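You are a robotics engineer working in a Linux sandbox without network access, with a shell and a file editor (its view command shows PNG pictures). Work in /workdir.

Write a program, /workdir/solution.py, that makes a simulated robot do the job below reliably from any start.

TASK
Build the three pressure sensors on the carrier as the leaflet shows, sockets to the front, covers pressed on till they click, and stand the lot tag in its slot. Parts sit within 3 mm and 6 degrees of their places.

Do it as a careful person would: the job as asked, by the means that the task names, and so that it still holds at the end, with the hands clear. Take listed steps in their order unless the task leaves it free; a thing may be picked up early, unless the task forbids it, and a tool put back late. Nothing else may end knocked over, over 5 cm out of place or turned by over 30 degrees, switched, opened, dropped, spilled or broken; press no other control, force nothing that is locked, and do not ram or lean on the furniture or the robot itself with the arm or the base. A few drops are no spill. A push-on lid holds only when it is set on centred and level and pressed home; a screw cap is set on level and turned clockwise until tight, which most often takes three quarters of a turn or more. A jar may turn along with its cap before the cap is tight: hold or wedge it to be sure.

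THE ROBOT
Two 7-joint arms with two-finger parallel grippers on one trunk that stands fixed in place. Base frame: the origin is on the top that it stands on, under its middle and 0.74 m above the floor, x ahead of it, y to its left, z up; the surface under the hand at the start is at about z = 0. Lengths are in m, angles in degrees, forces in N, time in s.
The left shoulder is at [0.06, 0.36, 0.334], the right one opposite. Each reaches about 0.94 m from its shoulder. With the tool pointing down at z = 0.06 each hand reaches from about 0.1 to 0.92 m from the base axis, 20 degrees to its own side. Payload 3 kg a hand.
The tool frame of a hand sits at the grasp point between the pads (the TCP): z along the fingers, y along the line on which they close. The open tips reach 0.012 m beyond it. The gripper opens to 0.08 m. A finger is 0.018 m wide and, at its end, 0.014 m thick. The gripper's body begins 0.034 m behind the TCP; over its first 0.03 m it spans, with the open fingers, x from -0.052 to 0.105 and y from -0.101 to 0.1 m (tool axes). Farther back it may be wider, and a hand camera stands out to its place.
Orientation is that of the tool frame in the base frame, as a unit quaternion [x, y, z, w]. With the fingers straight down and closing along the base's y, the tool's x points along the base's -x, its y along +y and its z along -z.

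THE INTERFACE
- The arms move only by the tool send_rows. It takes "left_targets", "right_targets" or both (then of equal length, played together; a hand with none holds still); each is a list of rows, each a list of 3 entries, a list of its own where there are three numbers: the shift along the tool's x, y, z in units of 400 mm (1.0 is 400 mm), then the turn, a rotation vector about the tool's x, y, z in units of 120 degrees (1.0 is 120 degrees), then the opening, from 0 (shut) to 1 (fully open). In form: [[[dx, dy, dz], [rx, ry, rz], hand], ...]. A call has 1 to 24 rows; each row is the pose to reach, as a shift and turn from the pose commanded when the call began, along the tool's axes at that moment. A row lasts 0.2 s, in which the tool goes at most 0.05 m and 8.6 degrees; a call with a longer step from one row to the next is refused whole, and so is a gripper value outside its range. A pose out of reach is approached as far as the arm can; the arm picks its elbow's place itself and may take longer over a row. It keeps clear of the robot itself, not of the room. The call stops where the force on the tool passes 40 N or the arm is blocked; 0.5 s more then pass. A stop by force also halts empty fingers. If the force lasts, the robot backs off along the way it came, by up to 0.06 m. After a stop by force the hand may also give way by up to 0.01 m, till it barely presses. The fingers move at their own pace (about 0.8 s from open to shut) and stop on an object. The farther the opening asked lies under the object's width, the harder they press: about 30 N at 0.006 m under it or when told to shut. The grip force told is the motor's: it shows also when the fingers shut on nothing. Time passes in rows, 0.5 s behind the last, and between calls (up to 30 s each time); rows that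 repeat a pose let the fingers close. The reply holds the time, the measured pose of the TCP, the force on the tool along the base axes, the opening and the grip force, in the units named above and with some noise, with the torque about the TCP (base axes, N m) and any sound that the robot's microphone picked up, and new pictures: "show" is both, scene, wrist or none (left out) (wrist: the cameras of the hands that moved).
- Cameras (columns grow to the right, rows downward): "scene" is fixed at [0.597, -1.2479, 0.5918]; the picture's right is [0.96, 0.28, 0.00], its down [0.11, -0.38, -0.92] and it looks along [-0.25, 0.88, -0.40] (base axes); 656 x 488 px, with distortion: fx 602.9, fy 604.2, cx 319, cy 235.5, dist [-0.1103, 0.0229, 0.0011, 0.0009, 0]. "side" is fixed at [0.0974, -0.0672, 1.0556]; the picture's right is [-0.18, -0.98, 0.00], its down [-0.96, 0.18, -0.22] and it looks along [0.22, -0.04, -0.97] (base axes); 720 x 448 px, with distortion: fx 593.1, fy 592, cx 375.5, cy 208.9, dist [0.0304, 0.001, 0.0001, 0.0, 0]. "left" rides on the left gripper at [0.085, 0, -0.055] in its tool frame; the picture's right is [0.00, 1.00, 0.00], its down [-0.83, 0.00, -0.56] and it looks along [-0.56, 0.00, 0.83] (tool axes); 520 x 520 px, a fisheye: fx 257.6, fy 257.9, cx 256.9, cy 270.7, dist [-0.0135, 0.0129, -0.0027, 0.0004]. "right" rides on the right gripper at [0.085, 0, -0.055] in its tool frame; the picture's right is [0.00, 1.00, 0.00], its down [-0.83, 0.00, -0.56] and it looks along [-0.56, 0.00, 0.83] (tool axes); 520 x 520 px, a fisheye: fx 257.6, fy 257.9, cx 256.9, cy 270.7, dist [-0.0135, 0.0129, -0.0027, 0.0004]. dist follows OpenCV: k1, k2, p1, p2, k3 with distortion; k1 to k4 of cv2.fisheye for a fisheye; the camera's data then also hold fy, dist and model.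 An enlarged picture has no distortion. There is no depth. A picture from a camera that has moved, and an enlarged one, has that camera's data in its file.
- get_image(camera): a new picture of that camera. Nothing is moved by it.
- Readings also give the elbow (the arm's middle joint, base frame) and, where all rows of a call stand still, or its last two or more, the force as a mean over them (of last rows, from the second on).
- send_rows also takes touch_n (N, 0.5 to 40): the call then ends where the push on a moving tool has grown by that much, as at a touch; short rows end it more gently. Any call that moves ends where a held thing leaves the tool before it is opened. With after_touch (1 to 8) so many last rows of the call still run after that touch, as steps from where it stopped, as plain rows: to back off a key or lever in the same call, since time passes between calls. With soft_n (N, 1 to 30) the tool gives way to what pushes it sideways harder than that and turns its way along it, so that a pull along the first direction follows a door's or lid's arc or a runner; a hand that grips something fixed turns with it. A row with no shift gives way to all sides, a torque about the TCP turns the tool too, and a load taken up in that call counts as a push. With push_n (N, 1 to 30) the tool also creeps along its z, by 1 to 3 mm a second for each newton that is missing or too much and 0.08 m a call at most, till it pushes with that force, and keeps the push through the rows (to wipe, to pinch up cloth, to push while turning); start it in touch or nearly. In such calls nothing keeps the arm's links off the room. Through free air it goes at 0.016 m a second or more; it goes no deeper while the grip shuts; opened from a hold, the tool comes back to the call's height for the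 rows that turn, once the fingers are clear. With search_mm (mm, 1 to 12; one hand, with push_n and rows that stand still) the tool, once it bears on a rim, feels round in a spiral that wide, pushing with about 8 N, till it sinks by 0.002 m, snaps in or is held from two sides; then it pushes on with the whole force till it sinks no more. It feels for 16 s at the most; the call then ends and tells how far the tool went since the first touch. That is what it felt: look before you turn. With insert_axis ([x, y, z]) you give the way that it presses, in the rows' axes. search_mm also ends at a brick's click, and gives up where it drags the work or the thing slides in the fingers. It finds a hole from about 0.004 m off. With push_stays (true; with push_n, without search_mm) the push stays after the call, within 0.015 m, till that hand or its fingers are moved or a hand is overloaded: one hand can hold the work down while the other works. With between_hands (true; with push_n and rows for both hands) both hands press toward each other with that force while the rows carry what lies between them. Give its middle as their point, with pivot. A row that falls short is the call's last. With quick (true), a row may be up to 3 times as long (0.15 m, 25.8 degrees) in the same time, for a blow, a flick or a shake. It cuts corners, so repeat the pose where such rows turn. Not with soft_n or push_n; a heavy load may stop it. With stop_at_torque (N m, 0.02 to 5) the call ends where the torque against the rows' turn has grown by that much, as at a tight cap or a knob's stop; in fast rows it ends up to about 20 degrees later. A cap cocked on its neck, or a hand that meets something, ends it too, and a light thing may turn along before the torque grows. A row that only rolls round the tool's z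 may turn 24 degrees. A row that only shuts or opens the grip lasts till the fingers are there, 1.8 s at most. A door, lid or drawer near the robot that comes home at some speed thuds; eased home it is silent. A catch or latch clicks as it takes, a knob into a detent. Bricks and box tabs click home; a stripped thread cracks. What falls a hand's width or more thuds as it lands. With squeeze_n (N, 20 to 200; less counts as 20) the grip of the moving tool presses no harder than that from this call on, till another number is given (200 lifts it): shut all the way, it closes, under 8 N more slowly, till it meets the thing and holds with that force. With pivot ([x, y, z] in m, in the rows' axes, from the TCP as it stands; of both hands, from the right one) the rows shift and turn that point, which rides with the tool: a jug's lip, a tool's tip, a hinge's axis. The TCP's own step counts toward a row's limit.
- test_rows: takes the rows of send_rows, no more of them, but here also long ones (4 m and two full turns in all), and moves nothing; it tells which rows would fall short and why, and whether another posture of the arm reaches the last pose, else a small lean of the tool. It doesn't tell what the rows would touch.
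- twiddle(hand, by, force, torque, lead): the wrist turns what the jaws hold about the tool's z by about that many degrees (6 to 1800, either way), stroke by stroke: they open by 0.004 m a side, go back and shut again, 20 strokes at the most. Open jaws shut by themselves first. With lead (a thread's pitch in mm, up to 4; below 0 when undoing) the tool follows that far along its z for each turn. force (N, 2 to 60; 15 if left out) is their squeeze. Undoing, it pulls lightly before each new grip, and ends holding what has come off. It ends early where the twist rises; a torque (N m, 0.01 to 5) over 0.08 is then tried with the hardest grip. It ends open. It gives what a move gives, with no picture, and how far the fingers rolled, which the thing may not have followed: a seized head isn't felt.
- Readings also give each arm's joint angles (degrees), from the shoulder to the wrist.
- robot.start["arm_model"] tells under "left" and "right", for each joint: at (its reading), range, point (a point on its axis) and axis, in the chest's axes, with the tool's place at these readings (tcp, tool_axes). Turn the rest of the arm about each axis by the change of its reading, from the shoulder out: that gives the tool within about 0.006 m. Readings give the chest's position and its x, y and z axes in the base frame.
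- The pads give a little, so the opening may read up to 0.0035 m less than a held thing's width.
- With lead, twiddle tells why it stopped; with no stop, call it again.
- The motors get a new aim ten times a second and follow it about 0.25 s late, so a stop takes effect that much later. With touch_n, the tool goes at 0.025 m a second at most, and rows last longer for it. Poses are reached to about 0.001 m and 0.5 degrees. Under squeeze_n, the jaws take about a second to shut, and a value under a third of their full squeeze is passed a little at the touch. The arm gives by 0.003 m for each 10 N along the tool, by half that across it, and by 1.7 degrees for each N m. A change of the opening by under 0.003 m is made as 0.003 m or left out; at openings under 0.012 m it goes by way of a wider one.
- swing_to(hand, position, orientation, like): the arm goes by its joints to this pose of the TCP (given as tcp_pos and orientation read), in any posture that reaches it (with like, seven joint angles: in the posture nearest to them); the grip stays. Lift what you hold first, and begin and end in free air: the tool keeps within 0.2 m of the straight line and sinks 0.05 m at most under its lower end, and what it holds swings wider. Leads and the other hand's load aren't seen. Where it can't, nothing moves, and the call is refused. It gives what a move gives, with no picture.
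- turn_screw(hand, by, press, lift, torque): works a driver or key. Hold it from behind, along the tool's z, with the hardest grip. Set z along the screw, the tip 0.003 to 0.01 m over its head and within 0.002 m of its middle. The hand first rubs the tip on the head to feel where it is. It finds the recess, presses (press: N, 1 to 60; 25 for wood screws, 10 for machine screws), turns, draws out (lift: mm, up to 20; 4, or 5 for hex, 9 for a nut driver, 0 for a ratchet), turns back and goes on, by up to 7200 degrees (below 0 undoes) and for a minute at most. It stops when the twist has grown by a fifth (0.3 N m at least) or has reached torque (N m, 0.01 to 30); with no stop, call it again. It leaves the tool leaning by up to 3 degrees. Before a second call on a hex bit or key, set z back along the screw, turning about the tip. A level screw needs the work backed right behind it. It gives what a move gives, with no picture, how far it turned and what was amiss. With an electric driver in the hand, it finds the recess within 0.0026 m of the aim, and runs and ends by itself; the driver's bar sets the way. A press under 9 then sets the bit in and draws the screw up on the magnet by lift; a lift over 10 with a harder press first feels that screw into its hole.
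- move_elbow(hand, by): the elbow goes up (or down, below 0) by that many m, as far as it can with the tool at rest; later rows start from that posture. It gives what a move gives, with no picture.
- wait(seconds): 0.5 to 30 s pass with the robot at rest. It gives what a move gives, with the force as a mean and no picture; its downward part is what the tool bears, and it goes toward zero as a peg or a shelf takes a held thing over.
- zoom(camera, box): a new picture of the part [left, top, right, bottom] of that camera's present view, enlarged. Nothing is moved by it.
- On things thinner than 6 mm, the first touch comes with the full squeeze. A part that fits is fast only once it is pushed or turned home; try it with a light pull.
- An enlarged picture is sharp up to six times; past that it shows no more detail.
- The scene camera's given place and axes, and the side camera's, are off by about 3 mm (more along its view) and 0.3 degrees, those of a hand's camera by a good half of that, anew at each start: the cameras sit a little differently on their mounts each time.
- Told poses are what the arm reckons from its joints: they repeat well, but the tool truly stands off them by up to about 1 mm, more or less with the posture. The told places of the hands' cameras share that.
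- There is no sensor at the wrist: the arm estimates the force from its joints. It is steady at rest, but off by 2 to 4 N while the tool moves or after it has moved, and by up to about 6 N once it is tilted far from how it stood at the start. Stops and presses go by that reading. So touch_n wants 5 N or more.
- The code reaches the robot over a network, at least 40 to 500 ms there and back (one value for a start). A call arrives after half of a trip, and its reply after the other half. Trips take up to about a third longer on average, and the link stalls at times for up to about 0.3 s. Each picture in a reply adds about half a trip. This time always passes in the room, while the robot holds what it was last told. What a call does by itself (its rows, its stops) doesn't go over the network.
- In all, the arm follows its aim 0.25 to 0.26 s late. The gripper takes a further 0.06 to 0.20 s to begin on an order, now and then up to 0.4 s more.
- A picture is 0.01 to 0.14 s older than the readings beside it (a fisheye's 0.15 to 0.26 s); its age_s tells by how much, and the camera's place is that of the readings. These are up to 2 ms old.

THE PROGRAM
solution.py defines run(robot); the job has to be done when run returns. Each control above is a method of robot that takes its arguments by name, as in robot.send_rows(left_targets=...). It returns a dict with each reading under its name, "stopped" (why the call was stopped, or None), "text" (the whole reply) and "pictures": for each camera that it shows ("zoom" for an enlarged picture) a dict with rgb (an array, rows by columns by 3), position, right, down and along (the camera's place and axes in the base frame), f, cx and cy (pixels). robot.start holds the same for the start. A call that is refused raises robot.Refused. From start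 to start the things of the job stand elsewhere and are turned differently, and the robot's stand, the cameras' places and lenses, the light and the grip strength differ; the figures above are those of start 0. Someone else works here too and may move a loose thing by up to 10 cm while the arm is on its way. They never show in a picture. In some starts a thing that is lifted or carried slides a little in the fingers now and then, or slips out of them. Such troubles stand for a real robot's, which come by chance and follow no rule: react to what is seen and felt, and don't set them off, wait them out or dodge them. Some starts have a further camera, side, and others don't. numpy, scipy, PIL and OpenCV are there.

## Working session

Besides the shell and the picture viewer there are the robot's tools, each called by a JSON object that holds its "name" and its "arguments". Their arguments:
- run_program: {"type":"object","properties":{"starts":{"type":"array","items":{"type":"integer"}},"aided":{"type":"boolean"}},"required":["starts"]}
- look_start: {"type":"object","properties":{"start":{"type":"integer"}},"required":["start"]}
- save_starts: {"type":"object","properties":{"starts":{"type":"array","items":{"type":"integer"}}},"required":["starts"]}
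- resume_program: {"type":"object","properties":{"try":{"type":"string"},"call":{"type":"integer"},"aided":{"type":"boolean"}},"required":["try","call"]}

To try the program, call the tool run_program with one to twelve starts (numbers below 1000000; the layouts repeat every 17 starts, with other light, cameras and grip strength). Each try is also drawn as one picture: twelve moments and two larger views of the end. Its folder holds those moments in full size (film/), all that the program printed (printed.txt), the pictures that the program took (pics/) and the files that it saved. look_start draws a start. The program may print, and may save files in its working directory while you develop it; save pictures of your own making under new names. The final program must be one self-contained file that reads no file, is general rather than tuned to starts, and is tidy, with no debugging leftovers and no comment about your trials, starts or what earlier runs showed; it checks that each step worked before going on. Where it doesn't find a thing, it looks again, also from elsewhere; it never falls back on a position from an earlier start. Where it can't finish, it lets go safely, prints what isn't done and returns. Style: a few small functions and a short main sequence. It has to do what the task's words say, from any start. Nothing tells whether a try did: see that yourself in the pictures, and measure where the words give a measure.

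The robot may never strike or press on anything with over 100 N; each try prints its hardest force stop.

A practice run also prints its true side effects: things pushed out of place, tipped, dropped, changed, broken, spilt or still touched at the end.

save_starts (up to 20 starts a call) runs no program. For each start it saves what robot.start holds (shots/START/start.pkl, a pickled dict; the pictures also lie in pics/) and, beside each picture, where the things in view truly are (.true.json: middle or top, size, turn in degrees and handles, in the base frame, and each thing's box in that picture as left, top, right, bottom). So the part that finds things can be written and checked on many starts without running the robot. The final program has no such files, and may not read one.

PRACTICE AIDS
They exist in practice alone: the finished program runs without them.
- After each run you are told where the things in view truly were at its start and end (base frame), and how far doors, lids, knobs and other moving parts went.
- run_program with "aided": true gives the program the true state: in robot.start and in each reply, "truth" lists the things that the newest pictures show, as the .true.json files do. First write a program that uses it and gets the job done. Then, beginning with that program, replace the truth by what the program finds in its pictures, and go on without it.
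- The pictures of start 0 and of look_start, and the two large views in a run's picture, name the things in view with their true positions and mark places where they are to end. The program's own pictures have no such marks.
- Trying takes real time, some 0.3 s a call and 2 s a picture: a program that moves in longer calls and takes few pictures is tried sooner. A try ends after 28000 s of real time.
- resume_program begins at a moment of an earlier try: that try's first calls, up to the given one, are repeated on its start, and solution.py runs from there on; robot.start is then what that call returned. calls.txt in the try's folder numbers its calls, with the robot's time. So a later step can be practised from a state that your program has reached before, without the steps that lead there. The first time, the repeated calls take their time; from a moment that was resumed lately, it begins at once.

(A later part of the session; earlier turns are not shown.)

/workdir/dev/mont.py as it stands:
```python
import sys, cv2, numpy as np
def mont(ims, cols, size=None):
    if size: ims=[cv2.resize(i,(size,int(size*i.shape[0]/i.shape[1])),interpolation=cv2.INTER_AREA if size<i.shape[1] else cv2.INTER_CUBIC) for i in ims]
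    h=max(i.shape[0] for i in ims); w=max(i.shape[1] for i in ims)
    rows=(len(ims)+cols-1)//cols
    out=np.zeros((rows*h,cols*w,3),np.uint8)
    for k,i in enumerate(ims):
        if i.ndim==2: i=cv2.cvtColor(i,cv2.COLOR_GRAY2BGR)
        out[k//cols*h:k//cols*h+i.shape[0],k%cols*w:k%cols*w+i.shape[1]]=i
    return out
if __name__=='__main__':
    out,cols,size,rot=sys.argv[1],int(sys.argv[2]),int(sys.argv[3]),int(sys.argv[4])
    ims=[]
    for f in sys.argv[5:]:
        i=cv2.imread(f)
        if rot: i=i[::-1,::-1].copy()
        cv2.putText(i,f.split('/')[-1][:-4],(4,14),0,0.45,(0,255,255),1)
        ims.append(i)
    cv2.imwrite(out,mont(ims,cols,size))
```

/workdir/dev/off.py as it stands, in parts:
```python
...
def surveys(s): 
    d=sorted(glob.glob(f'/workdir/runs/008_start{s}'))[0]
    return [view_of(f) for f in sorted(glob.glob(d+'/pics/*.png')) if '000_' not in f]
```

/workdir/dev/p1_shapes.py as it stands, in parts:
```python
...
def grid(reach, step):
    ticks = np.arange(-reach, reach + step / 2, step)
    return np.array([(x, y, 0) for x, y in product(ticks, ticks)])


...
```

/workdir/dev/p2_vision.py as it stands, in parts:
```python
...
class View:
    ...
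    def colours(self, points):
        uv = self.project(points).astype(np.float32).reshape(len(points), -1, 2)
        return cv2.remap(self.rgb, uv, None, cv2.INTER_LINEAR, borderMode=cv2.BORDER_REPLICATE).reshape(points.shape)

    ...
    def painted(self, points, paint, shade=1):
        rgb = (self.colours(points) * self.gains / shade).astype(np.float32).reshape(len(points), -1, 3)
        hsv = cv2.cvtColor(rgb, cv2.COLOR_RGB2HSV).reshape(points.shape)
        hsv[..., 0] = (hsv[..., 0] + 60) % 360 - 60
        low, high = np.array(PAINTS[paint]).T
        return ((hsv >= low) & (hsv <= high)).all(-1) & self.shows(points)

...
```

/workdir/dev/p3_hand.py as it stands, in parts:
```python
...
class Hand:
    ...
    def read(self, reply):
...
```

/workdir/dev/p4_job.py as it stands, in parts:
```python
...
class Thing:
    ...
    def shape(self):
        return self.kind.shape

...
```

{"name": "run_program", "arguments": {"starts": [0,1,9,11,12,13,14,15,16], "aided": true}}

```text
start 0: the program ran to its end; ended at 697 s after 522 calls; force stops 2, the hardest at 119 N; side effects: ps housing2 is still touched; picture: runs/025_start0/film.png
truly, at the start (base frame, m): lot tag middle [0.478, -0.402, 0.027], turned -89.0 degrees; white sensor housing middle [0.271, 0.202, 0.014], turned -97.0 degrees; pressure cell middle [0.329, -0.336, 0.01], turned -89.0 degrees; red sensor board middle [0.413, -0.478, 0.02], turned -89.0 degrees; black sensor housing middle [0.161, 0.237, 0.014], turned -118.0 degrees; pressure cell middle [0.33, -0.406, 0.01], turned -89.0 degrees; green sensor board middle [0.409, -0.33, 0.02], turned -89.0 degrees; blue sensor housing middle [0.149, 0.034, 0.014], turned -105.0 degrees; pressure cell middle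 [0.332, -0.476, 0.01], turned -89.0 degrees; yellow sensor board middle [0.411, -0.404, 0.02], turned -89.0 degrees; white sensor cover middle [0.404, 0.28, 0.005], turned -90.0 degrees; black sensor cover middle [0.306, 0.088, 0.005], turned -89.0 degrees; blue sensor cover middle [0.388, 0.182, 0.005], turned -92.0 degrees; leaflet middle [0.638, -0.168, 0.133], turned -89.0 degrees; sensor parts holder middle [0.388, -0.404, 0.008], turned -89.0 degrees
truly, at the end (base frame, m): lot tag middle [0.285, -0.254, 0.029], turned 0.0 degrees; white sensor housing middle [0.278, -0.015, 0.022], turned -90.0 degrees; pressure cell middle [0.328, -0.335, 0.01], turned -88.0 degrees; red sensor board middle [0.377, -0.385, 0.025], turned -94.0 degrees; black sensor housing middle [0.189, -0.025, 0.018], turned -147.0 degrees; pressure cell middle [0.397, -0.389, 0.019], turned -89.0 degrees; green sensor board middle [0.409, -0.329, 0.02], turned -88.0 degrees; blue sensor housing middle [0.39, 0.471, 0.319], turned -91.0 degrees; pressure cell middle [0.332, -0.475, 0.01], turned -88.0 degrees; yellow sensor board middle [0.411, -0.403, 0.02], turned -88.0 degrees; white sensor cover middle [0.404, 0.28, 0.005], turned -90.0 degrees; black sensor cover middle [0.306, 0.088, 0.005], turned -89.0 degrees; blue sensor cover middle [0.388, 0.182, 0.005], turned -92.0 degrees; sensor parts holder middle [0.388, -0.403, 0.008], turned -88.0 degrees
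white housing: it is not between the fingers
black housing: let fall in practice
black housing: it is nowhere to be seen
black housing: it is nowhere to be seen
blue housing: it is not in its seat
blue housing: it is nowhere to be seen
blue housing: it is nowhere to be seen
cell of the white housing: let fall in practice
cell of the white housing: there is no way to grip it
cell of the white housing: there is no way to grip it
red board: let fall in practice
white cover: stopped in row 11 (left hand): the force on the tool passed its limit at 119 N (the readings are from after the stop); the commanded pose is now the measured one
white cover: there is no way to grip it
white cover: stopped in row 11 (left hand): the force on the tool passed its limit at 81 N (the readings are from after the stop); the commanded pose is now the measured one
lot tag: it is not between the fingers

start 1: the program ran to its end; ended at 685 s after 499 calls; force stops 0; side effects: none; picture: runs/025_start1/film.png
truly, at the start (base frame, m): lot tag middle [0.419, -0.268, 0.027], turned -87.0 degrees; white sensor housing middle [0.271, 0.34, 0.014], turned -99.0 degrees; pressure cell middle [0.268, -0.207, 0.01], turned -87.0 degrees; red sensor board middle [0.357, -0.346, 0.02], turned -87.0 degrees; black sensor housing middle [0.209, 0.456, 0.014], turned -56.0 degrees; pressure cell middle [0.272, -0.277, 0.01], turned -87.0 degrees; green sensor board middle [0.348, -0.199, 0.02], turned -87.0 degrees; blue sensor housing middle [0.193, 0.242, 0.014], turned -70.0 degrees; pressure cell middle [0.276, -0.347, 0.01], turned -87.0 degrees; yellow sensor board middle [0.353, -0.272, 0.02], turned -87.0 degrees; white sensor cover middle [0.446, 0.443, 0.005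], turned -71.0 degrees; black sensor cover middle [0.375, 0.249, 0.005], turned -57.0 degrees; blue sensor cover middle [0.384, 0.349, 0.005], turned -87.0 degrees; leaflet middle [0.571, 0.155, 0.133], turned -94.0 degrees; sensor parts holder middle [0.33, -0.274, 0.008], turned -87.0 degrees
truly, at the end (base frame, m): lot tag middle [0.285, -0.104, 0.029], turned 0.0 degrees; white sensor housing middle [0.251, 0.146, 0.029], turned -94.0 degrees; pressure cell middle [0.267, -0.208, 0.01], turned -87.0 degrees; red sensor board middle [0.357, -0.347, 0.02], turned -87.0 degrees; black sensor housing middle [0.278, 0.044, 0.022], turned -90.0 degrees; pressure cell middle [0.285, 0.044, 0.016], turned -78.0 degrees; green sensor board middle [0.352, 0.042, 0.015], turned -90.0 degrees; blue sensor housing middle [0.193, 0.087, 0.018], turned -89.0 degrees; pressure cell middle [0.276, -0.347, 0.01], turned -87.0 degrees; yellow sensor board middle [0.352, -0.273, 0.02], turned -87.0 degrees; white sensor cover middle [0.446, 0.443, 0.005], turned -71.0 degrees; black sensor cover middle [0.322, 0.081, 0.031], turned 82.0 degrees; blue sensor cover middle [0.384, 0.349, 0.005], turned -87.0 degrees; sensor parts holder middle [0.329, -0.274, 0.008], turned -87.0 degrees; leaflet middle [0.571, 0.155, 0.133], turned -94.0 degrees
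white housing: let fall in practice
white housing: it does not stay in sight
white housing: it does not stay in sight
black housing: let fall in practice
blue housing: let fall in practice
cell of the black housing: it is not between the fingers
green board: let fall in practice
green board: the hand met something on its way down
green board: it does not stay in sight
black cover: let fall in practice
lot tag: it is not between the fingers

start 9: the program ran to its end; ended at 1007 s after 765 calls; force stops 3, the hardest at 44 N; side effects: none; picture: runs/025_start9/film.png
truly, at the start (base frame, m): lot tag middle [0.391, -0.391, 0.027], turned -113.0 degrees; white sensor housing middle [0.199, 0.295, 0.014], turned -78.0 degrees; pressure cell middle [0.282, -0.269, 0.01], turned -113.0 degrees; red sensor board middle [0.3, -0.433, 0.02], turned -113.0 degrees; black sensor housing middle [0.223, 0.427, 0.014], turned -97.0 degrees; pressure cell middle [0.254, -0.334, 0.01], turned -113.0 degrees; green sensor board middle [0.358, -0.297, 0.02], turned -113.0 degrees; blue sensor housing middle [0.253, 0.221, 0.014], turned -90.0 degrees; pressure cell middle [0.227, -0.398, 0.01], turned -113.0 degrees; yellow sensor board middle [0.329, -0.365, 0.02], turned -113.0 degrees; white sensor cover middle [0.5, 0.32, 0.005], turned -96.0 degrees; black sensor cover middle [0.423, 0.131, 0.005], turned -94.0 degrees; blue sensor cover middle [0.382, 0.358, 0.005], turned -53.0 degrees; leaflet middle [0.636, 0.012, 0.133], turned -92.0 degrees; sensor parts holder middle [0.308, -0.356, 0.008], turned -113.0 degrees
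truly, at the end (base frame, m): lot tag middle [0.376, -0.368, 0.017], turned -98.0 degrees; white sensor housing middle [0.278, 0.085, 0.022], turned -90.0 degrees; pressure cell middle [0.284, 0.085, 0.016], turned -105.0 degrees; red sensor board middle [0.285, 0.085, 0.028], turned -90.0 degrees; black sensor housing middle [0.148, -0.099, 0.014], turned 101.0 degrees; pressure cell middle [0.421, 0.011, 0.004], turned -107.0 degrees; green sensor board middle [0.404, -0.053, 0.007], turned -90.0 degrees; blue sensor housing middle [0.278, 0.015, 0.028], turned -89.0 degrees; pressure cell middle [0.227, -0.398, 0.01], turned -113.0 degrees; yellow sensor board middle [0.329, -0.365, 0.02], turned -113.0 degrees; white sensor cover middle [0.285, 0.085, 0.034], turned -90.0 degrees; black sensor cover middle [0.403, 0.032, 0.009], turned -56.0 degrees; blue sensor cover middle [0.382, 0.358, 0.005], turned -53.0 degrees; sensor parts holder middle [0.308, -0.356, 0.008], turned -113.0 degrees
white housing: let fall in practice
black housing: it is not between the fingers
blue housing: let fall in practice
cell of the white housing: it is not between the fingers
cell of the white housing: stopped in row 9 (right hand): the force on the tool passed its limit at 40 N (the readings are from after the stop); the commanded pose is now the measured one
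cell of the black housing: let fall in practice
cell of the black housing: stopped in row 12 (right hand): the force on the tool passed its limit at 40 N (the readings are from after the stop); the commanded pose is now the measured one
cell of the black housing: the right hand fell short
red board: let fall in practice
green board: it is not between the fingers
green board: stopped in row 15 (right hand): the force on the tool passed its limit at 44 N (the readings are from after the stop); the commanded pose is now the measured one
green board: the black housing is not where it was
white cover: let fall in practice
black cover: let fall in practice
black cover: it does not stay in sight
black cover: it does not stay in sight
lot tag: let fall in practice

start 11: the program ran to its end; ended at 472 s after 370 calls; force stops 2, the hardest at 185 N; side effects: none; picture: runs/025_start11/film.png
truly, at the start (base frame, m): lot tag middle [0.386, -0.42, 0.027], turned -70.0 degrees; white sensor housing middle [0.153, 0.227, 0.014], turned -118.0 degrees; pressure cell middle [0.223, -0.403, 0.01], turned -70.0 degrees; red sensor board middle [0.347, -0.512, 0.02], turned -70.0 degrees; black sensor housing middle [0.267, 0.212, 0.014], turned -65.0 degrees; pressure cell middle [0.246, -0.469, 0.01], turned -70.0 degrees; green sensor board middle [0.298, -0.372, 0.02], turned -70.0 degrees; blue sensor housing middle [0.211, 0.104, 0.014], turned -66.0 degrees; pressure cell middle [0.27, -0.535, 0.01], turned -70.0 degrees; yellow sensor board middle [0.323, -0.442, 0.02], turned -70.0 degrees; white sensor cover middle [0.304, 0.35, 0.005], turned -95.0 degrees; black sensor cover middle [0.397, 0.081, 0.005], turned -83.0 degrees; blue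 sensor cover middle [0.387, 0.177, 0.005], turned -95.0 degrees; leaflet middle [0.622, -0.234, 0.133], turned -86.0 degrees; sensor parts holder middle [0.301, -0.45, 0.008], turned -70.0 degrees
truly, at the end (base frame, m): lot tag middle [0.356, -0.306, 0.007], turned -11.0 degrees; white sensor housing middle [0.164, 0.223, 0.014], turned -114.0 degrees; pressure cell middle [0.222, -0.402, 0.01], turned -71.0 degrees; red sensor board middle [0.347, -0.509, 0.02], turned -71.0 degrees; black sensor housing middle [0.278, -0.104, 0.022], turned -90.0 degrees; pressure cell middle [0.284, -0.104, 0.016], turned -67.0 degrees; green sensor board middle [0.284, -0.105, 0.028], turned -90.0 degrees; blue sensor housing middle [0.248, 0.08, 0.024], turned -78.0 degrees; pressure cell middle [0.269, -0.534, 0.01], turned -70.0 degrees; yellow sensor board middle [0.322, -0.441, 0.02], turned -70.0 degrees; white sensor cover middle [0.304, 0.35, 0.005], turned -95.0 degrees; black sensor cover middle [0.285, -0.104, 0.034], turned -90.0 degrees; blue sensor cover middle [0.387, 0.177, 0.005], turned -95.0 degrees; sensor parts holder middle [0.3, -0.45, 0.008], turned -71.0 degrees; leaflet middle [0.622, -0.234, 0.133], turned -86.0 degrees
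white housing: it is not between the fingers
white housing: stopped in row 12 (left hand): the force on the tool passed its limit at 185 N (the readings are from after the stop); the commanded pose is now the measured one
white housing: stopped in row 3 (left hand): the force on the tool passed its limit at 40 N (the readings are from after the stop); the commanded pose is now the measured one
black housing: it is not between the fingers
blue housing: let fall in practice
cell of the black housing: there is no way to grip it
green board: let fall in practice
black cover: it is not between the fingers
lot tag: let fall in practice
lot tag: stopped in row 11 (right hand): the held thing left the tool; the commanded pose is now the measured one
lot tag: it does not stay in sight

start 12: the program ran to its end; ended at 816 s after 663 calls; force stops 0; side effects: none; picture: runs/025_start12/film.png
truly, at the start (base frame, m): lot tag middle [0.397, -0.23, 0.027], turned -63.0 degrees; white sensor housing middle [0.248, 0.409, 0.014], turned -85.0 degrees; pressure cell middle [0.233, -0.234, 0.01], turned -63.0 degrees; red sensor board middle [0.37, -0.326, 0.02], turned -63.0 degrees; black sensor housing middle [0.287, 0.521, 0.014], turned -71.0 degrees; pressure cell middle [0.265, -0.297, 0.01], turned -63.0 degrees; green sensor board middle [0.304, -0.194, 0.02], turned -63.0 degrees; blue sensor housing middle [0.138, 0.177, 0.014], turned -104.0 degrees; pressure cell middle [0.296, -0.359, 0.01], turned -63.0 degrees; yellow sensor board middle [0.337, -0.26, 0.02], turned -63.0 degrees; white sensor cover middle [0.422, 0.499, 0.005], turned -88.0 degrees; black sensor cover middle [0.42, 0.297, 0.005], turned -81.0 degrees; blue sensor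 cover middle [0.398, 0.403, 0.005], turned -66.0 degrees; leaflet middle [0.615, 0.036, 0.133], turned -84.0 degrees; sensor parts holder middle [0.317, -0.271, 0.008], turned -63.0 degrees
truly, at the end (base frame, m): lot tag middle [0.285, -0.054, 0.029], turned 0.0 degrees; white sensor housing middle [0.278, 0.185, 0.022], turned -90.0 degrees; pressure cell middle [0.285, 0.005, 0.016], turned -75.0 degrees; red sensor board middle [0.285, 0.186, 0.028], turned -89.0 degrees; black sensor housing middle [0.278, 0.095, 0.022], turned -90.0 degrees; pressure cell middle [0.285, 0.186, 0.016], turned -64.0 degrees; green sensor board middle [0.285, 0.095, 0.028], turned -91.0 degrees; blue sensor housing middle [0.278, 0.005, 0.022], turned -90.0 degrees; pressure cell middle [0.285, 0.095, 0.016], turned -65.0 degrees; yellow sensor board middle [0.285, 0.006, 0.028], turned -90.0 degrees; white sensor cover middle [0.285, 0.185, 0.034], turned -90.0 degrees; black sensor cover middle [0.285, 0.095, 0.034], turned -90.0 degrees; blue sensor cover middle [0.302, 0.148, 0.03], turned -81.0 degrees; sensor parts holder middle [0.317, -0.271, 0.008], turned -63.0 degrees
white housing: it is not between the fingers
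black housing: let fall in practice
blue housing: it is not between the fingers
cell of the white housing: it is not between the fingers
cell of the black housing: it is not between the fingers
cell of the black housing: it is not between the fingers
cell of the black housing: the hand met something on its way down
cell of the blue housing: it is not between the fingers
red board: let fall in practice
green board: it is not between the fingers
green board: stopped in row 11 (right hand): the held thing left the tool; the commanded pose is now the measured one
yellow board: let fall in practice
white cover: let fall in practice
black cover: it is not between the fingers
blue cover: let fall in practice
lot tag: let fall in practice

start 13: the program ran to its end; ended at 730 s after 492 calls; force stops 0; side effects: none; picture: runs/025_start13/film.png
truly, at the start (base frame, m): lot tag middle [0.356, -0.266, 0.027], turned -63.0 degrees; white sensor housing middle [0.208, 0.364, 0.014], turned -102.0 degrees; pressure cell middle [0.192, -0.27, 0.01], turned -63.0 degrees; red sensor board middle [0.329, -0.362, 0.02], turned -63.0 degrees; black sensor housing middle [0.293, 0.457, 0.014], turned -105.0 degrees; pressure cell middle [0.223, -0.332, 0.01], turned -63.0 degrees; green sensor board middle [0.263, -0.23, 0.02], turned -63.0 degrees; blue sensor housing middle [0.238, 0.278, 0.014], turned -97.0 degrees; pressure cell middle [0.254, -0.395, 0.01], turned -63.0 degrees; yellow sensor board middle [0.296, -0.296, 0.02], turned -63.0 degrees; white sensor cover middle [0.449, 0.472, 0.005], turned -71.0 degrees; black sensor cover middle [0.502, 0.204, 0.005], turned -91.0 degrees; blue sensor cover middle [0.488, 0.309, 0.005], turned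 -65.0 degrees; leaflet middle [0.587, -0.051, 0.133], turned -89.0 degrees; sensor parts holder middle [0.275, -0.306, 0.008], turned -63.0 degrees
truly, at the end (base frame, m): lot tag middle [0.285, -0.104, 0.029], turned 0.0 degrees; white sensor housing middle [0.213, 0.199, 0.02], turned -76.0 degrees; pressure cell middle [0.245, -0.336, 0.015], turned 113.0 degrees; red sensor board middle [0.329, -0.363, 0.02], turned -64.0 degrees; black sensor housing middle [0.278, 0.045, 0.022], turned -90.0 degrees; pressure cell middle [0.357, -0.435, 0.004], turned -65.0 degrees; green sensor board middle [0.286, 0.045, 0.028], turned -90.0 degrees; blue sensor housing middle [0.278, -0.045, 0.022], turned -90.0 degrees; pressure cell middle [0.254, -0.395, 0.01], turned -64.0 degrees; yellow sensor board middle [0.296, -0.297, 0.02], turned -64.0 degrees; white sensor cover middle [0.449, 0.472, 0.005], turned -71.0 degrees; black sensor cover middle [0.502, 0.204, 0.005], turned -91.0 degrees; blue sensor cover middle [0.285, -0.045, 0.034], turned -90.0 degrees; sensor parts holder middle [0.275, -0.307, 0.008], turned -64.0 degrees
white housing: let fall in practice
white housing: the hand met something on its way down
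white housing: there is no way to grip it
black housing: let fall in practice
blue housing: let fall in practice
cell of the black housing: let fall in practice
cell of the black housing: there is no way to grip it
cell of the black housing: there is no way to grip it
cell of the blue housing: let fall in practice
green board: it is not between the fingers
yellow board: it is nowhere to be seen
yellow board: it is nowhere to be seen
yellow board: it is nowhere to be seen
black cover: there is no way to grip it
black cover: there is no way to grip it
black cover: there is no way to grip it
blue cover: it is not between the fingers
lot tag: let fall in practice

start 14: the program ran to its end; ended at 1492 s after 993 calls; force stops 0; side effects: none; picture: runs/025_start14/film.png
truly, at the start (base frame, m): lot tag middle [0.472, -0.266, 0.027], turned -94.0 degrees; white sensor housing middle [0.195, 0.412, 0.014], turned -84.0 degrees; pressure cell middle [0.329, -0.186, 0.01], turned -94.0 degrees; red sensor board middle [0.4, -0.336, 0.02], turned -94.0 degrees; black sensor housing middle [0.142, 0.489, 0.014], turned -81.0 degrees; pressure cell middle [0.324, -0.256, 0.01], turned -94.0 degrees; green sensor board middle [0.41, -0.188, 0.02], turned -94.0 degrees; blue sensor housing middle [0.26, 0.341, 0.014], turned -87.0 degrees; pressure cell middle [0.319, -0.326, 0.01], turned -94.0 degrees; yellow sensor board middle [0.405, -0.262, 0.02], turned -94.0 degrees; white sensor cover middle [0.515, 0.44, 0.005], turned -87.0 degrees; black sensor cover middle [0.438, 0.297, 0.005], turned -94.0 degrees; blue sensor cover middle [0.361, 0.46, 0.005], turned -62.0 degrees; leaflet middle [0.623, 0.113, 0.133], turned -95.0 degrees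; sensor parts holder middle [0.382, -0.26, 0.008], turned -94.0 degrees
truly, at the end (base frame, m): 
white housing: it is not between the fingers
black housing: let fall in practice
black housing: there is no way to grip it
black housing: there is no way to grip it
blue housing: it is not between the fingers
cell of the white housing: it is not between the fingers
cell of the blue housing: let fall in practice
red board: let fall in practice
yellow board: let fall in practice
yellow board: it does not stay in sight
yellow board: it does not stay in sight
white cover: let fall in practice
white cover: it does not stay in sight
white cover: it does not stay in sight
blue cover: let fall in practice
blue cover: it does not stay in sight
blue cover: it does not stay in sight
lot tag: let fall in practice
lot tag: it does not stay in sight
lot tag: it does not stay in sight

start 15: the program ran to its end; ended at 408 s after 341 calls; force stops 0; side effects: none; picture: runs/025_start15/film.png
truly, at the start (base frame, m): lot tag middle [0.42, -0.3, 0.027], turned -121.0 degrees; white sensor housing middle [0.238, 0.407, 0.014], turned -110.0 degrees; pressure cell middle [0.33, -0.164, 0.01], turned -121.0 degrees; red sensor board middle [0.325, -0.329, 0.02], turned -121.0 degrees; black sensor housing middle [0.262, 0.499, 0.014], turned -112.0 degrees; pressure cell middle [0.294, -0.224, 0.01], turned -121.0 degrees; green sensor board middle [0.401, -0.202, 0.02], turned -121.0 degrees; blue sensor housing middle [0.246, 0.295, 0.014], turned -98.0 degrees; pressure cell middle [0.257, -0.284, 0.01], turned -121.0 degrees; yellow sensor board middle [0.363, -0.266, 0.02], turned -121.0 degrees; white sensor cover middle [0.402, 0.529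, 0.005], turned -98.0 degrees; black sensor cover middle [0.412, 0.24, 0.005], turned -78.0 degrees; blue sensor cover middle [0.433, 0.377, 0.005], turned -78.0 degrees; leaflet middle [0.593, 0.157, 0.133], turned -91.0 degrees; sensor parts holder middle [0.343, -0.254, 0.008], turned -121.0 degrees
truly, at the end (base frame, m): lot tag middle [0.285, -0.054, 0.029], turned 0.0 degrees; white sensor housing middle [0.273, 0.191, 0.027], turned -97.0 degrees; pressure cell middle [0.33, -0.164, 0.01], turned -121.0 degrees; red sensor board middle [0.324, -0.329, 0.02], turned -121.0 degrees; black sensor housing middle [0.33, 0.299, 0.014], turned -99.0 degrees; pressure cell middle [0.293, -0.224, 0.01], turned -121.0 degrees; green sensor board middle [0.401, -0.203, 0.02], turned -121.0 degrees; blue sensor housing middle [0.255, 0.289, 0.024], turned -110.0 degrees; pressure cell middle [0.257, -0.284, 0.01], turned -121.0 degrees; yellow sensor board middle [0.362, -0.266, 0.02], turned -121.0 degrees; white sensor cover middle [0.402, 0.529, 0.005], turned -98.0 degrees; black sensor cover middle [0.412, 0.24, 0.005], turned -78.0 degrees; blue sensor cover middle [0.433, 0.377, 0.005], turned -78.0 degrees; sensor parts holder middle [0.343, -0.254, 0.008], turned -121.0 degrees; leaflet middle [0.593, 0.157, 0.133], turned -91.0 degrees
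white housing: it is not between the fingers
white housing: there is no way to grip it
white housing: there is no way to grip it
black housing: let fall in practice
black housing: it does not stay in sight
black housing: it does not stay in sight
blue housing: let fall in practice
lot tag: it is not between the fingers

start 16: the program ran to its end; ended at 755 s after 453 calls; force stops 0; side effects: ps housing0 is still touched; picture: runs/025_start16/film.png
truly, at the start (base frame, m): lot tag middle [0.426, -0.438, 0.027], turned -74.0 degrees; white sensor housing middle [0.155, 0.225, 0.014], turned -89.0 degrees; pressure cell middle [0.265, -0.411, 0.01], turned -74.0 degrees; red sensor board middle [0.382, -0.528, 0.02], turned -74.0 degrees; black sensor housing middle [0.239, 0.315, 0.014], turned -128.0 degrees; pressure cell middle [0.284, -0.479, 0.01], turned -74.0 degrees; green sensor board middle [0.342, -0.385, 0.02], turned -74.0 degrees; blue sensor housing middle [0.246, 0.125, 0.014], turned -118.0 degrees; pressure cell middle [0.303, -0.546, 0.01], turned -74.0 degrees; yellow sensor board middle [0.362, -0.457, 0.02], turned -74.0 degrees; white sensor cover middle [0.365, 0.309, 0.005], turned -96.0 degrees; black sensor cover middle [0.397, 0.057, 0.005], turned -125.0 degrees; blue sensor cover middle [0.373, 0.172, 0.005], turned -78.0 degrees; leaflet middle [0.607, -0.008, 0.133], turned -81.0 degrees; sensor parts holder middle [0.34, -0.463, 0.008], turned -74.0 degrees
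truly, at the end (base frame, m): lot tag middle [0.386, -0.439, 0.016], turned -73.0 degrees; white sensor housing middle [0.385, 0.47, 0.304], turned -90.0 degrees; pressure cell middle [0.265, -0.411, 0.01], turned -74.0 degrees; red sensor board middle [0.382, -0.528, 0.02], turned -74.0 degrees; black sensor housing middle [0.239, 0.315, 0.014], turned -128.0 degrees; pressure cell middle [0.284, -0.478, 0.01], turned -74.0 degrees; green sensor board middle [0.342, -0.385, 0.02], turned -74.0 degrees; blue sensor housing middle [0.246, 0.125, 0.014], turned -118.0 degrees; pressure cell middle [0.303, -0.546, 0.01], turned -74.0 degrees; yellow sensor board middle [0.362, -0.456, 0.02], turned -74.0 degrees; white sensor cover middle [0.365, 0.309, 0.005], turned -96.0 degrees; black sensor cover middle [0.397, 0.057, 0.005], turned -125.0 degrees; blue sensor cover middle [0.373, 0.172, 0.005], turned -78.0 degrees; sensor parts holder middle [0.34, -0.463, 0.008], turned -74.0 degrees
white housing: it is not in its seat
black housing: it does not stay in sight
black housing: it does not stay in sight
black housing: it does not stay in sight
blue housing: it does not stay in sight
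blue housing: it does not stay in sight
blue housing: it does not stay in sight
lot tag: let fall in practice
```

```bash
cd /workdir; grep -h LANDED runs/025_*/log.txt | python3 -c "
import sys,re,collections
d=collections.defaultdict(list)
for l in sys.stdin:
    k='cell' if 'cell' in l else re.search(r'(housing|board|cover|tag)',l).group(1)
    m=re.search(r\"'tilt', (\d+), \[(.*?),\",l); d[k].append((int(m.group(1)),round(float(m.group(2))*1000)) if m else None)
for k in d: print(k,len(d[k]),' '.join('%d/%d'%v if v else 'None' for v in sorted(d[k],key=lambda v:v or (999,0))))
"; sed -n '/grip white housing/,$p' runs/025_start16/log.txt | head -12 | cut -c1-170; echo; sed -n '/grip white housing/,$p' runs/025_start11/log.txt | head -22 | cut -c1-170; echo; sed -n '/grip blue housing/,$p' runs/025_start0/log.txt | head -10 | cut -c1-170
```

```text
housing 23 0/0 0/0 0/0 0/0 0/0 0/0 0/0 0/0 0/0 0/0 0/8 4/225 9/8 10/-2 12/8 13/18 15/0 16/0 25/196 34/-3 57/8 90/0 90/0
cell 11 0/0 0/0 0/0 0/0 0/6 0/6 0/6 0/6 0/15 90/2 180/0
board 11 0/0 0/0 0/0 0/13 0/13 0/13 0/13 0/57 16/0 26/6 39/0
tag 9 0/0 0/6 0/6 0/6 0/6 0/6 13/6 88/15 90/15
cover 10 0/0 0/0 0/0 0/0 0/0 0/0 0/0 9/0 44/8 140/7
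70s c37  grip white housing [21.   0.  24.8  0.  45.   0. ] tool [180.4 224.1  24.9   1.1  45.    0. ] 68
75s c40  find white housing [161.5 226.5   0.    1.3  -0.    0. ] 0.89 | est-true [-0.5  1.4  0. ] yaw 1.0 tilt 0
82s c44  took white housing w 48.0 [  2.5   0.  -32.7   0.1 -45.1  -0.2]
87s c47  load [  2.8   0.9 -32.6   1.1 -44.7  -0.9] 0.86 w 48.0 | est-true [0.9 1.2 0.1] yaw 1.0 tilt 0
87s c47  host [ 286.1 -102.7    0.     1.1    0.1    0. ] 0.7
89s c48     FELL white housing [305. -14.  81.]
94s c50  lower True [ 0.6  0.1  1.2  0.  -0.1 -0.1] F [-3.7 -0.8 -2. ] True
102s c54  host [ 285.6 -102.8    1.    -0.     0.1    0. ] 0.6
102s c54  NOT SEATED white housing [-0.8 -0.5  3.8  0.9  0.3 -1.5] 0.31 | est-true [ -2.    0.9 -43.1] yaw 0.0 tilt 9
124s c68     LANDED white housing (array([355., -13., 226.]), -90.0, 'tilt', 25, [0.196, 0.257])
124s c69  grip black housing [21.   0.  24.8  0.  45.   0. ] tool [259.  296.8  24.8 -37.8  45.    0. ] 68
130s c72  find black housing [247.  314.6   6.  -39.    0.    0. ] 0.34 | est-true [2.6 4.  6. ] yaw -38.0 tilt 0

63s c37  grip white housing [21.  0. 25.  0. 35.  0.] tool [175.6 212.4  25.  -28.4  35.   -0. ] 68
68s c40  find white housing [158.2 222.2  -0.  -28.5   0.1  -0. ] 0.77 | est-true [-0.9 -1.4 -0. ] yaw -28.0 tilt 0
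74s c44     send_rows STOP stopped in row 2 (left hand): the held thing left the tool; the commanded pose is now the measured one
74s c44   ! take it is not between the fingers
74s c44  took white housing w 13.9 [ -2.6   0.  -32.1   0.2 -35.   -0.2]
79s c49  find white housing [175.5 214.    0.  -28.4   0.    0. ] 0.29 | est-true [  3.4  -3.6 -11. ] yaw -29.0 tilt 27
86s c54  find white housing [167.3 211.5   0.  -40.6   0.   -0. ] 0.47 | est-true [ -4.  -5. -11.] yaw -29.0 tilt 27
86s c55  grip white housing [21.  0. 25.  0. 35.  0.] tool [183.3 197.8  25.  -40.6  35.   -0. ] 68
90s c58  find white housing [173.5 213.2   0.  -33.4   0.    0. ] 0.41 | est-true [  1.7  -4.  -11. ] yaw -29.0 tilt 27
96s c63  find white housing [577.3 579.    6.   -0.1   0.    0. ] 0.48 | est-true [404.3 358.   -5. ] yaw -29.0 tilt 27
96s c64  grip white housing [ 0.  0. 23.  0. -0.  0.] tool [577.3 579.   29.   -0.1   0.    0. ] 68
100s c65     send_rows STOP stopped in row 12 (left hand): the force on the tool passed its limit at 185 N (the readings are from after the stop); the commanded pose is n
100s c65     extra ['stops so far: 1, the hardest at 185 N']
100s c65   ! take stopped in row 12 (left hand): the force on the tool passed its limit at 185 N (the readings are from after the stop); the commanded pose is now the mea
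100s c65  took white housing w 67.9 None
102s c67     extra ['stops so far: 1, the hardest at 185 N']
103s c68     extra ['stops so far: 1, the hardest at 185 N']
104s c70  find white housing [577.1 593.1   6.    1.   -0.    0. ] 0.54 | est-true [404.1 372.   -5. ] yaw -29.0 tilt 27
104s c71  grip white housing [ 0.  0. 23.  0. -0.  0.] tool [577.1 593.1  29.    1.   -0.    0. ] 68
106s c72     send_rows STOP stopped in row 3 (left hand): the force on the tool passed its limit at 40 N (the readings are from after the stop); the commanded pose is now
106s c72     extra ['stops so far: 2, the hardest at 185 N']
106s c72   ! take stopped in row 3 (left hand): the force on the tool passed its limit at 40 N (the readings are from after the stop); the commanded pose is now the measu

271s c220  grip blue housing [ 0.  0. 23.  0. -0.  0.] tool [154.5  29.6  23.  -15.1  -0.    0. ] 68
275s c223  find blue housing [155.4  30.6  -0.  -14.9   0.   -0. ] 0.71 | est-true [-0.4 -1.6  0. ] yaw -15.0 tilt 0
282s c227  took blue housing w 47.5 [ -0.2   0.  -23.5  -0.2  -0.2   0.1]
285s c230  load [ -0.4  -0.7 -23.2   0.3  -0.1  -0.1] 0.92 w 47.5 | est-true [ 0.4 -1.   0.6] yaw 1.0 tilt 0
285s c230  host [ 285.3 -106.2    0.4    0.1    0.1    0. ] 0.82
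286s c231     FELL blue housing [ 285. -195.   79.]
291s c233  lower True [-0.1 -0.3  0.7 -0.2  0.1  0.2] F [-0.5  1.1  1.4] True
299s c237  host [ 285.1 -106.1    0.3    0.1    0.1    0. ] 0.77
299s c237  NOT SEATED blue housing [ 1.2 -1.3  1.9  0.2 -2.5  0.2] 0.17 | est-true [ -2.1  -2.4 -46.1] yaw 0.0 tilt 6
316s c251     LANDED blue housing (array([ 364., -195.,  242.]), -90.0, 'tilt', 4, [0.225, 0.259])
```

```bash
cd /workdir; cat > dev/ds.py <<'E'
import pickle,glob,cv2,numpy as np
def drops(pat='*'):
    for f in sorted(glob.glob(f'/workdir/runs/{pat}/drop*.pkl')):
        d=pickle.load(open(f,'rb')); d['id']=f.split('/')[-2].replace('start','')+'_'+f[-8:-4]
        if d['truth']['centre'][2]<.08 and d['views']: yield d
def sheet(ims,name,cols=5,size=320):
    out=np.zeros((-(-len(ims)//cols)*size,cols*size,3),np.uint8)
    for i,(im,t) in enumerate(ims):
        im=cv2.resize(im,(size,size),interpolation=cv2.INTER_AREA)
        for k,tt in enumerate(t.split('\n')):
            cv2.putText(im,tt,(2,13+14*k),0,.45,(0,0,0),3); cv2.putText(im,tt,(2,13+14*k),0,.45,(0,255,255),1)
        out[i//cols*size:(i//cols+1)*size,i%cols*size:(i%cols+1)*size]=im
    cv2.imwrite(name,out)
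if __name__=='__main__':
    sheet([(d['views'][0]['zoom']['rgb'][::-1,::-1,::-1].copy(),f"{d['id']} {d['name'][:14]}\ntilt {d['truth']['tilt']} {d['truth']['centre']}") for d in drops() if d['truth']['tilt']>3],'/workdir/v/a.png')
E
python3 dev/ds.py; python3 dev/mont.py v/b.png 3 520 0 runs/025_start11/d049_find.png runs/025_start11/d063_find.png runs/025_start11/d070_find.png
```

```text
(no output)
```

View /workdir/v/a.png

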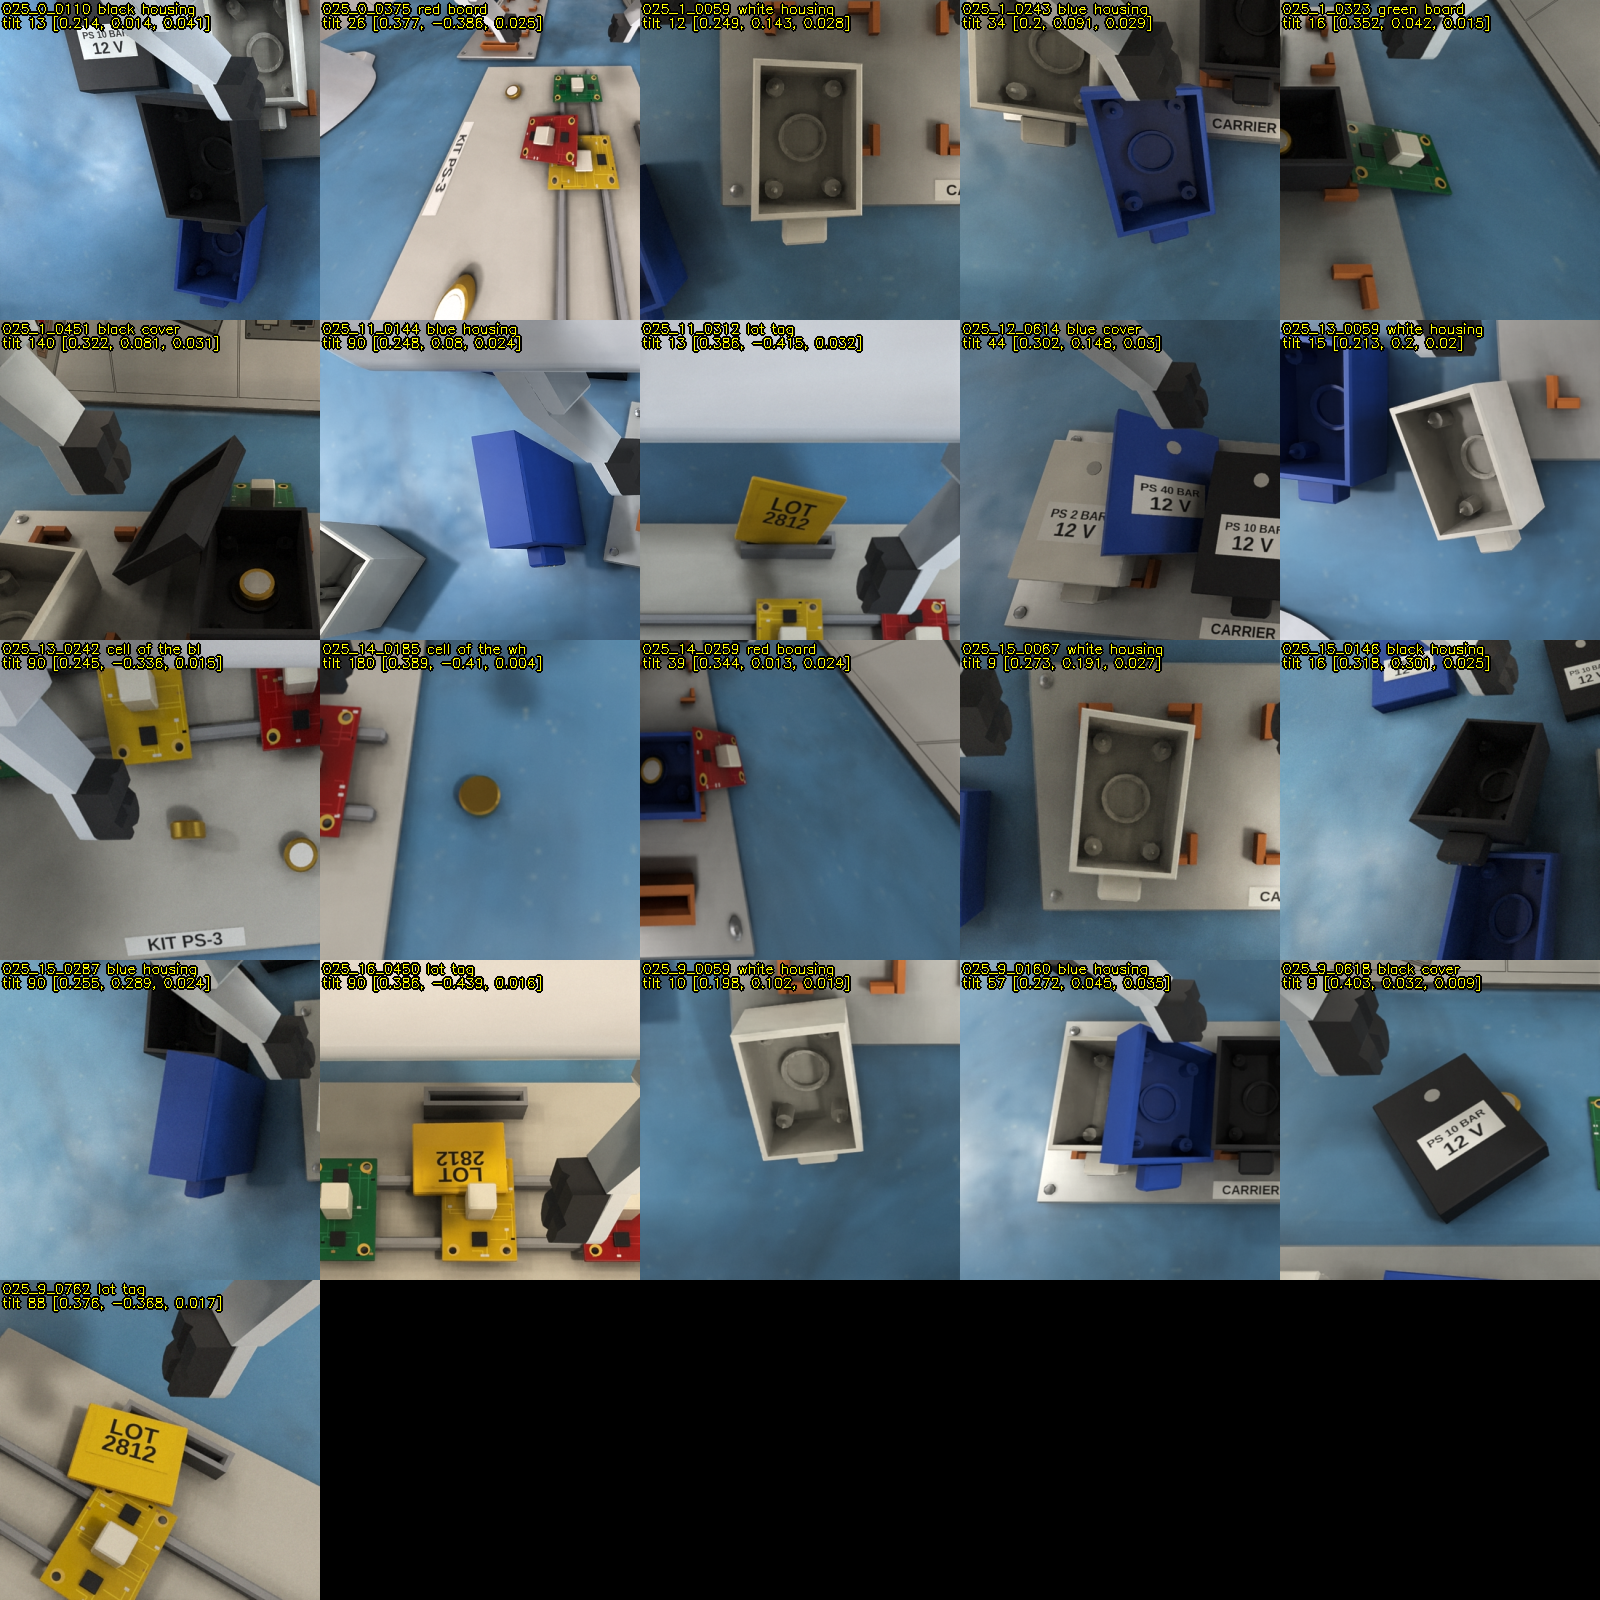

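View /workdir/v/b.png

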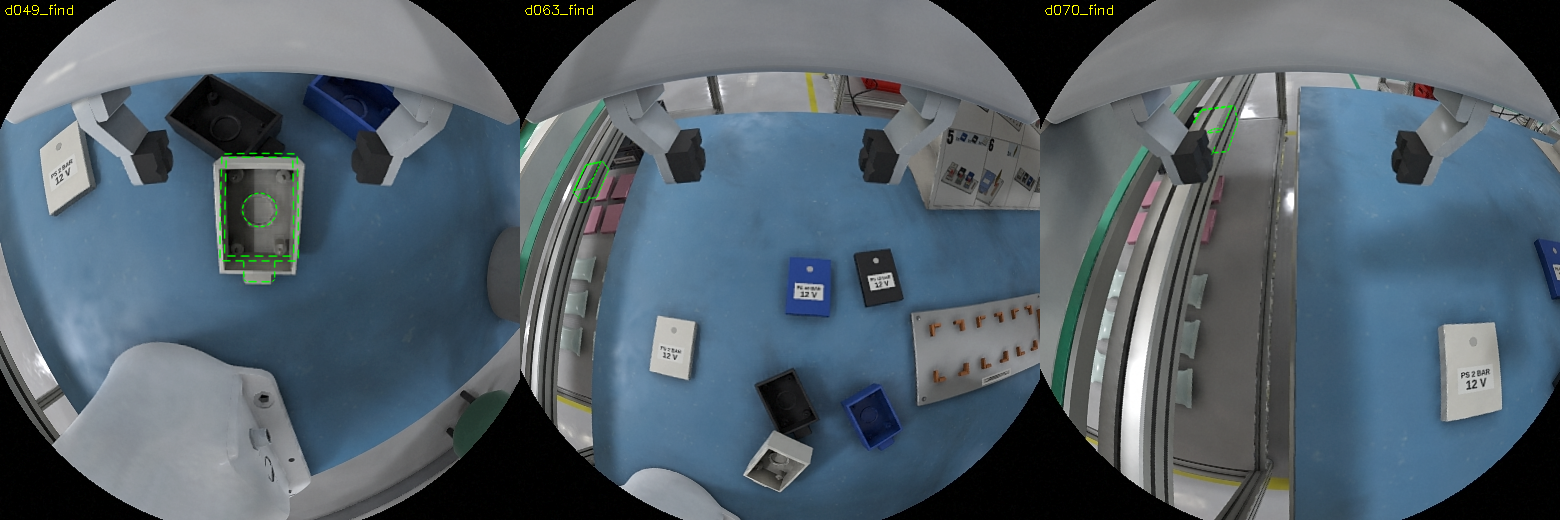

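```bash
cd /workdir; ls -d runs/008* | wc -l; cat > /tmp/t.py <<'E'
exec(open('/workdir/dev/off.py').read())
from ds import sheet
G=grid(900,6).reshape(301,301,3)+(360,0,0)
ims=[]
for s in range(17):
    V=surveys(s); m=np.zeros(G.shape[:2],bool)
    for v in V: m|=v.painted(G,'table')
    m=cv2.morphologyEx(m.astype(np.uint8),cv2.MORPH_OPEN,np.ones((5,5)))
    n,lab,st,_=cv2.connectedComponentsWithStats(m); m=lab==1+st[1:,4].argmax()
    P=G[m]; q=P[(P[:,0]>200)&(P[:,0]<500)]
    print(s,len(V),'x',P[:,0].min(),P[:,0].max(),'y',q[:,1].min(),q[:,1].max())
    im=np.hstack([V[0].colours(G)[:,:150],V[1].colours(G)[:,150:]]) if V[0].eye[1]<0 else np.hstack([V[1].colours(G)[:,:150],V[0].colours(G)[:,150:]])
    im=im[::-1,::-1,::-1].astype(np.uint8).copy(); c,_=cv2.findContours(m[::-1,::-1].astype(np.uint8).copy(),0,1); cv2.drawContours(im,c,-1,(0,0,255),1)
    ims.append((im,str(s)))
sheet(ims,'/workdir/v/a.png',6,260)
E
python3 /tmp/t.py
```

```text
9Traceback (most recent call last):
  File "/tmp/t.py", line 6, in <module>
    V=surveys(s); m=np.zeros(G.shape[:2],bool)
  File "<string>", line 27, in surveys
IndexError: list index out of range
```

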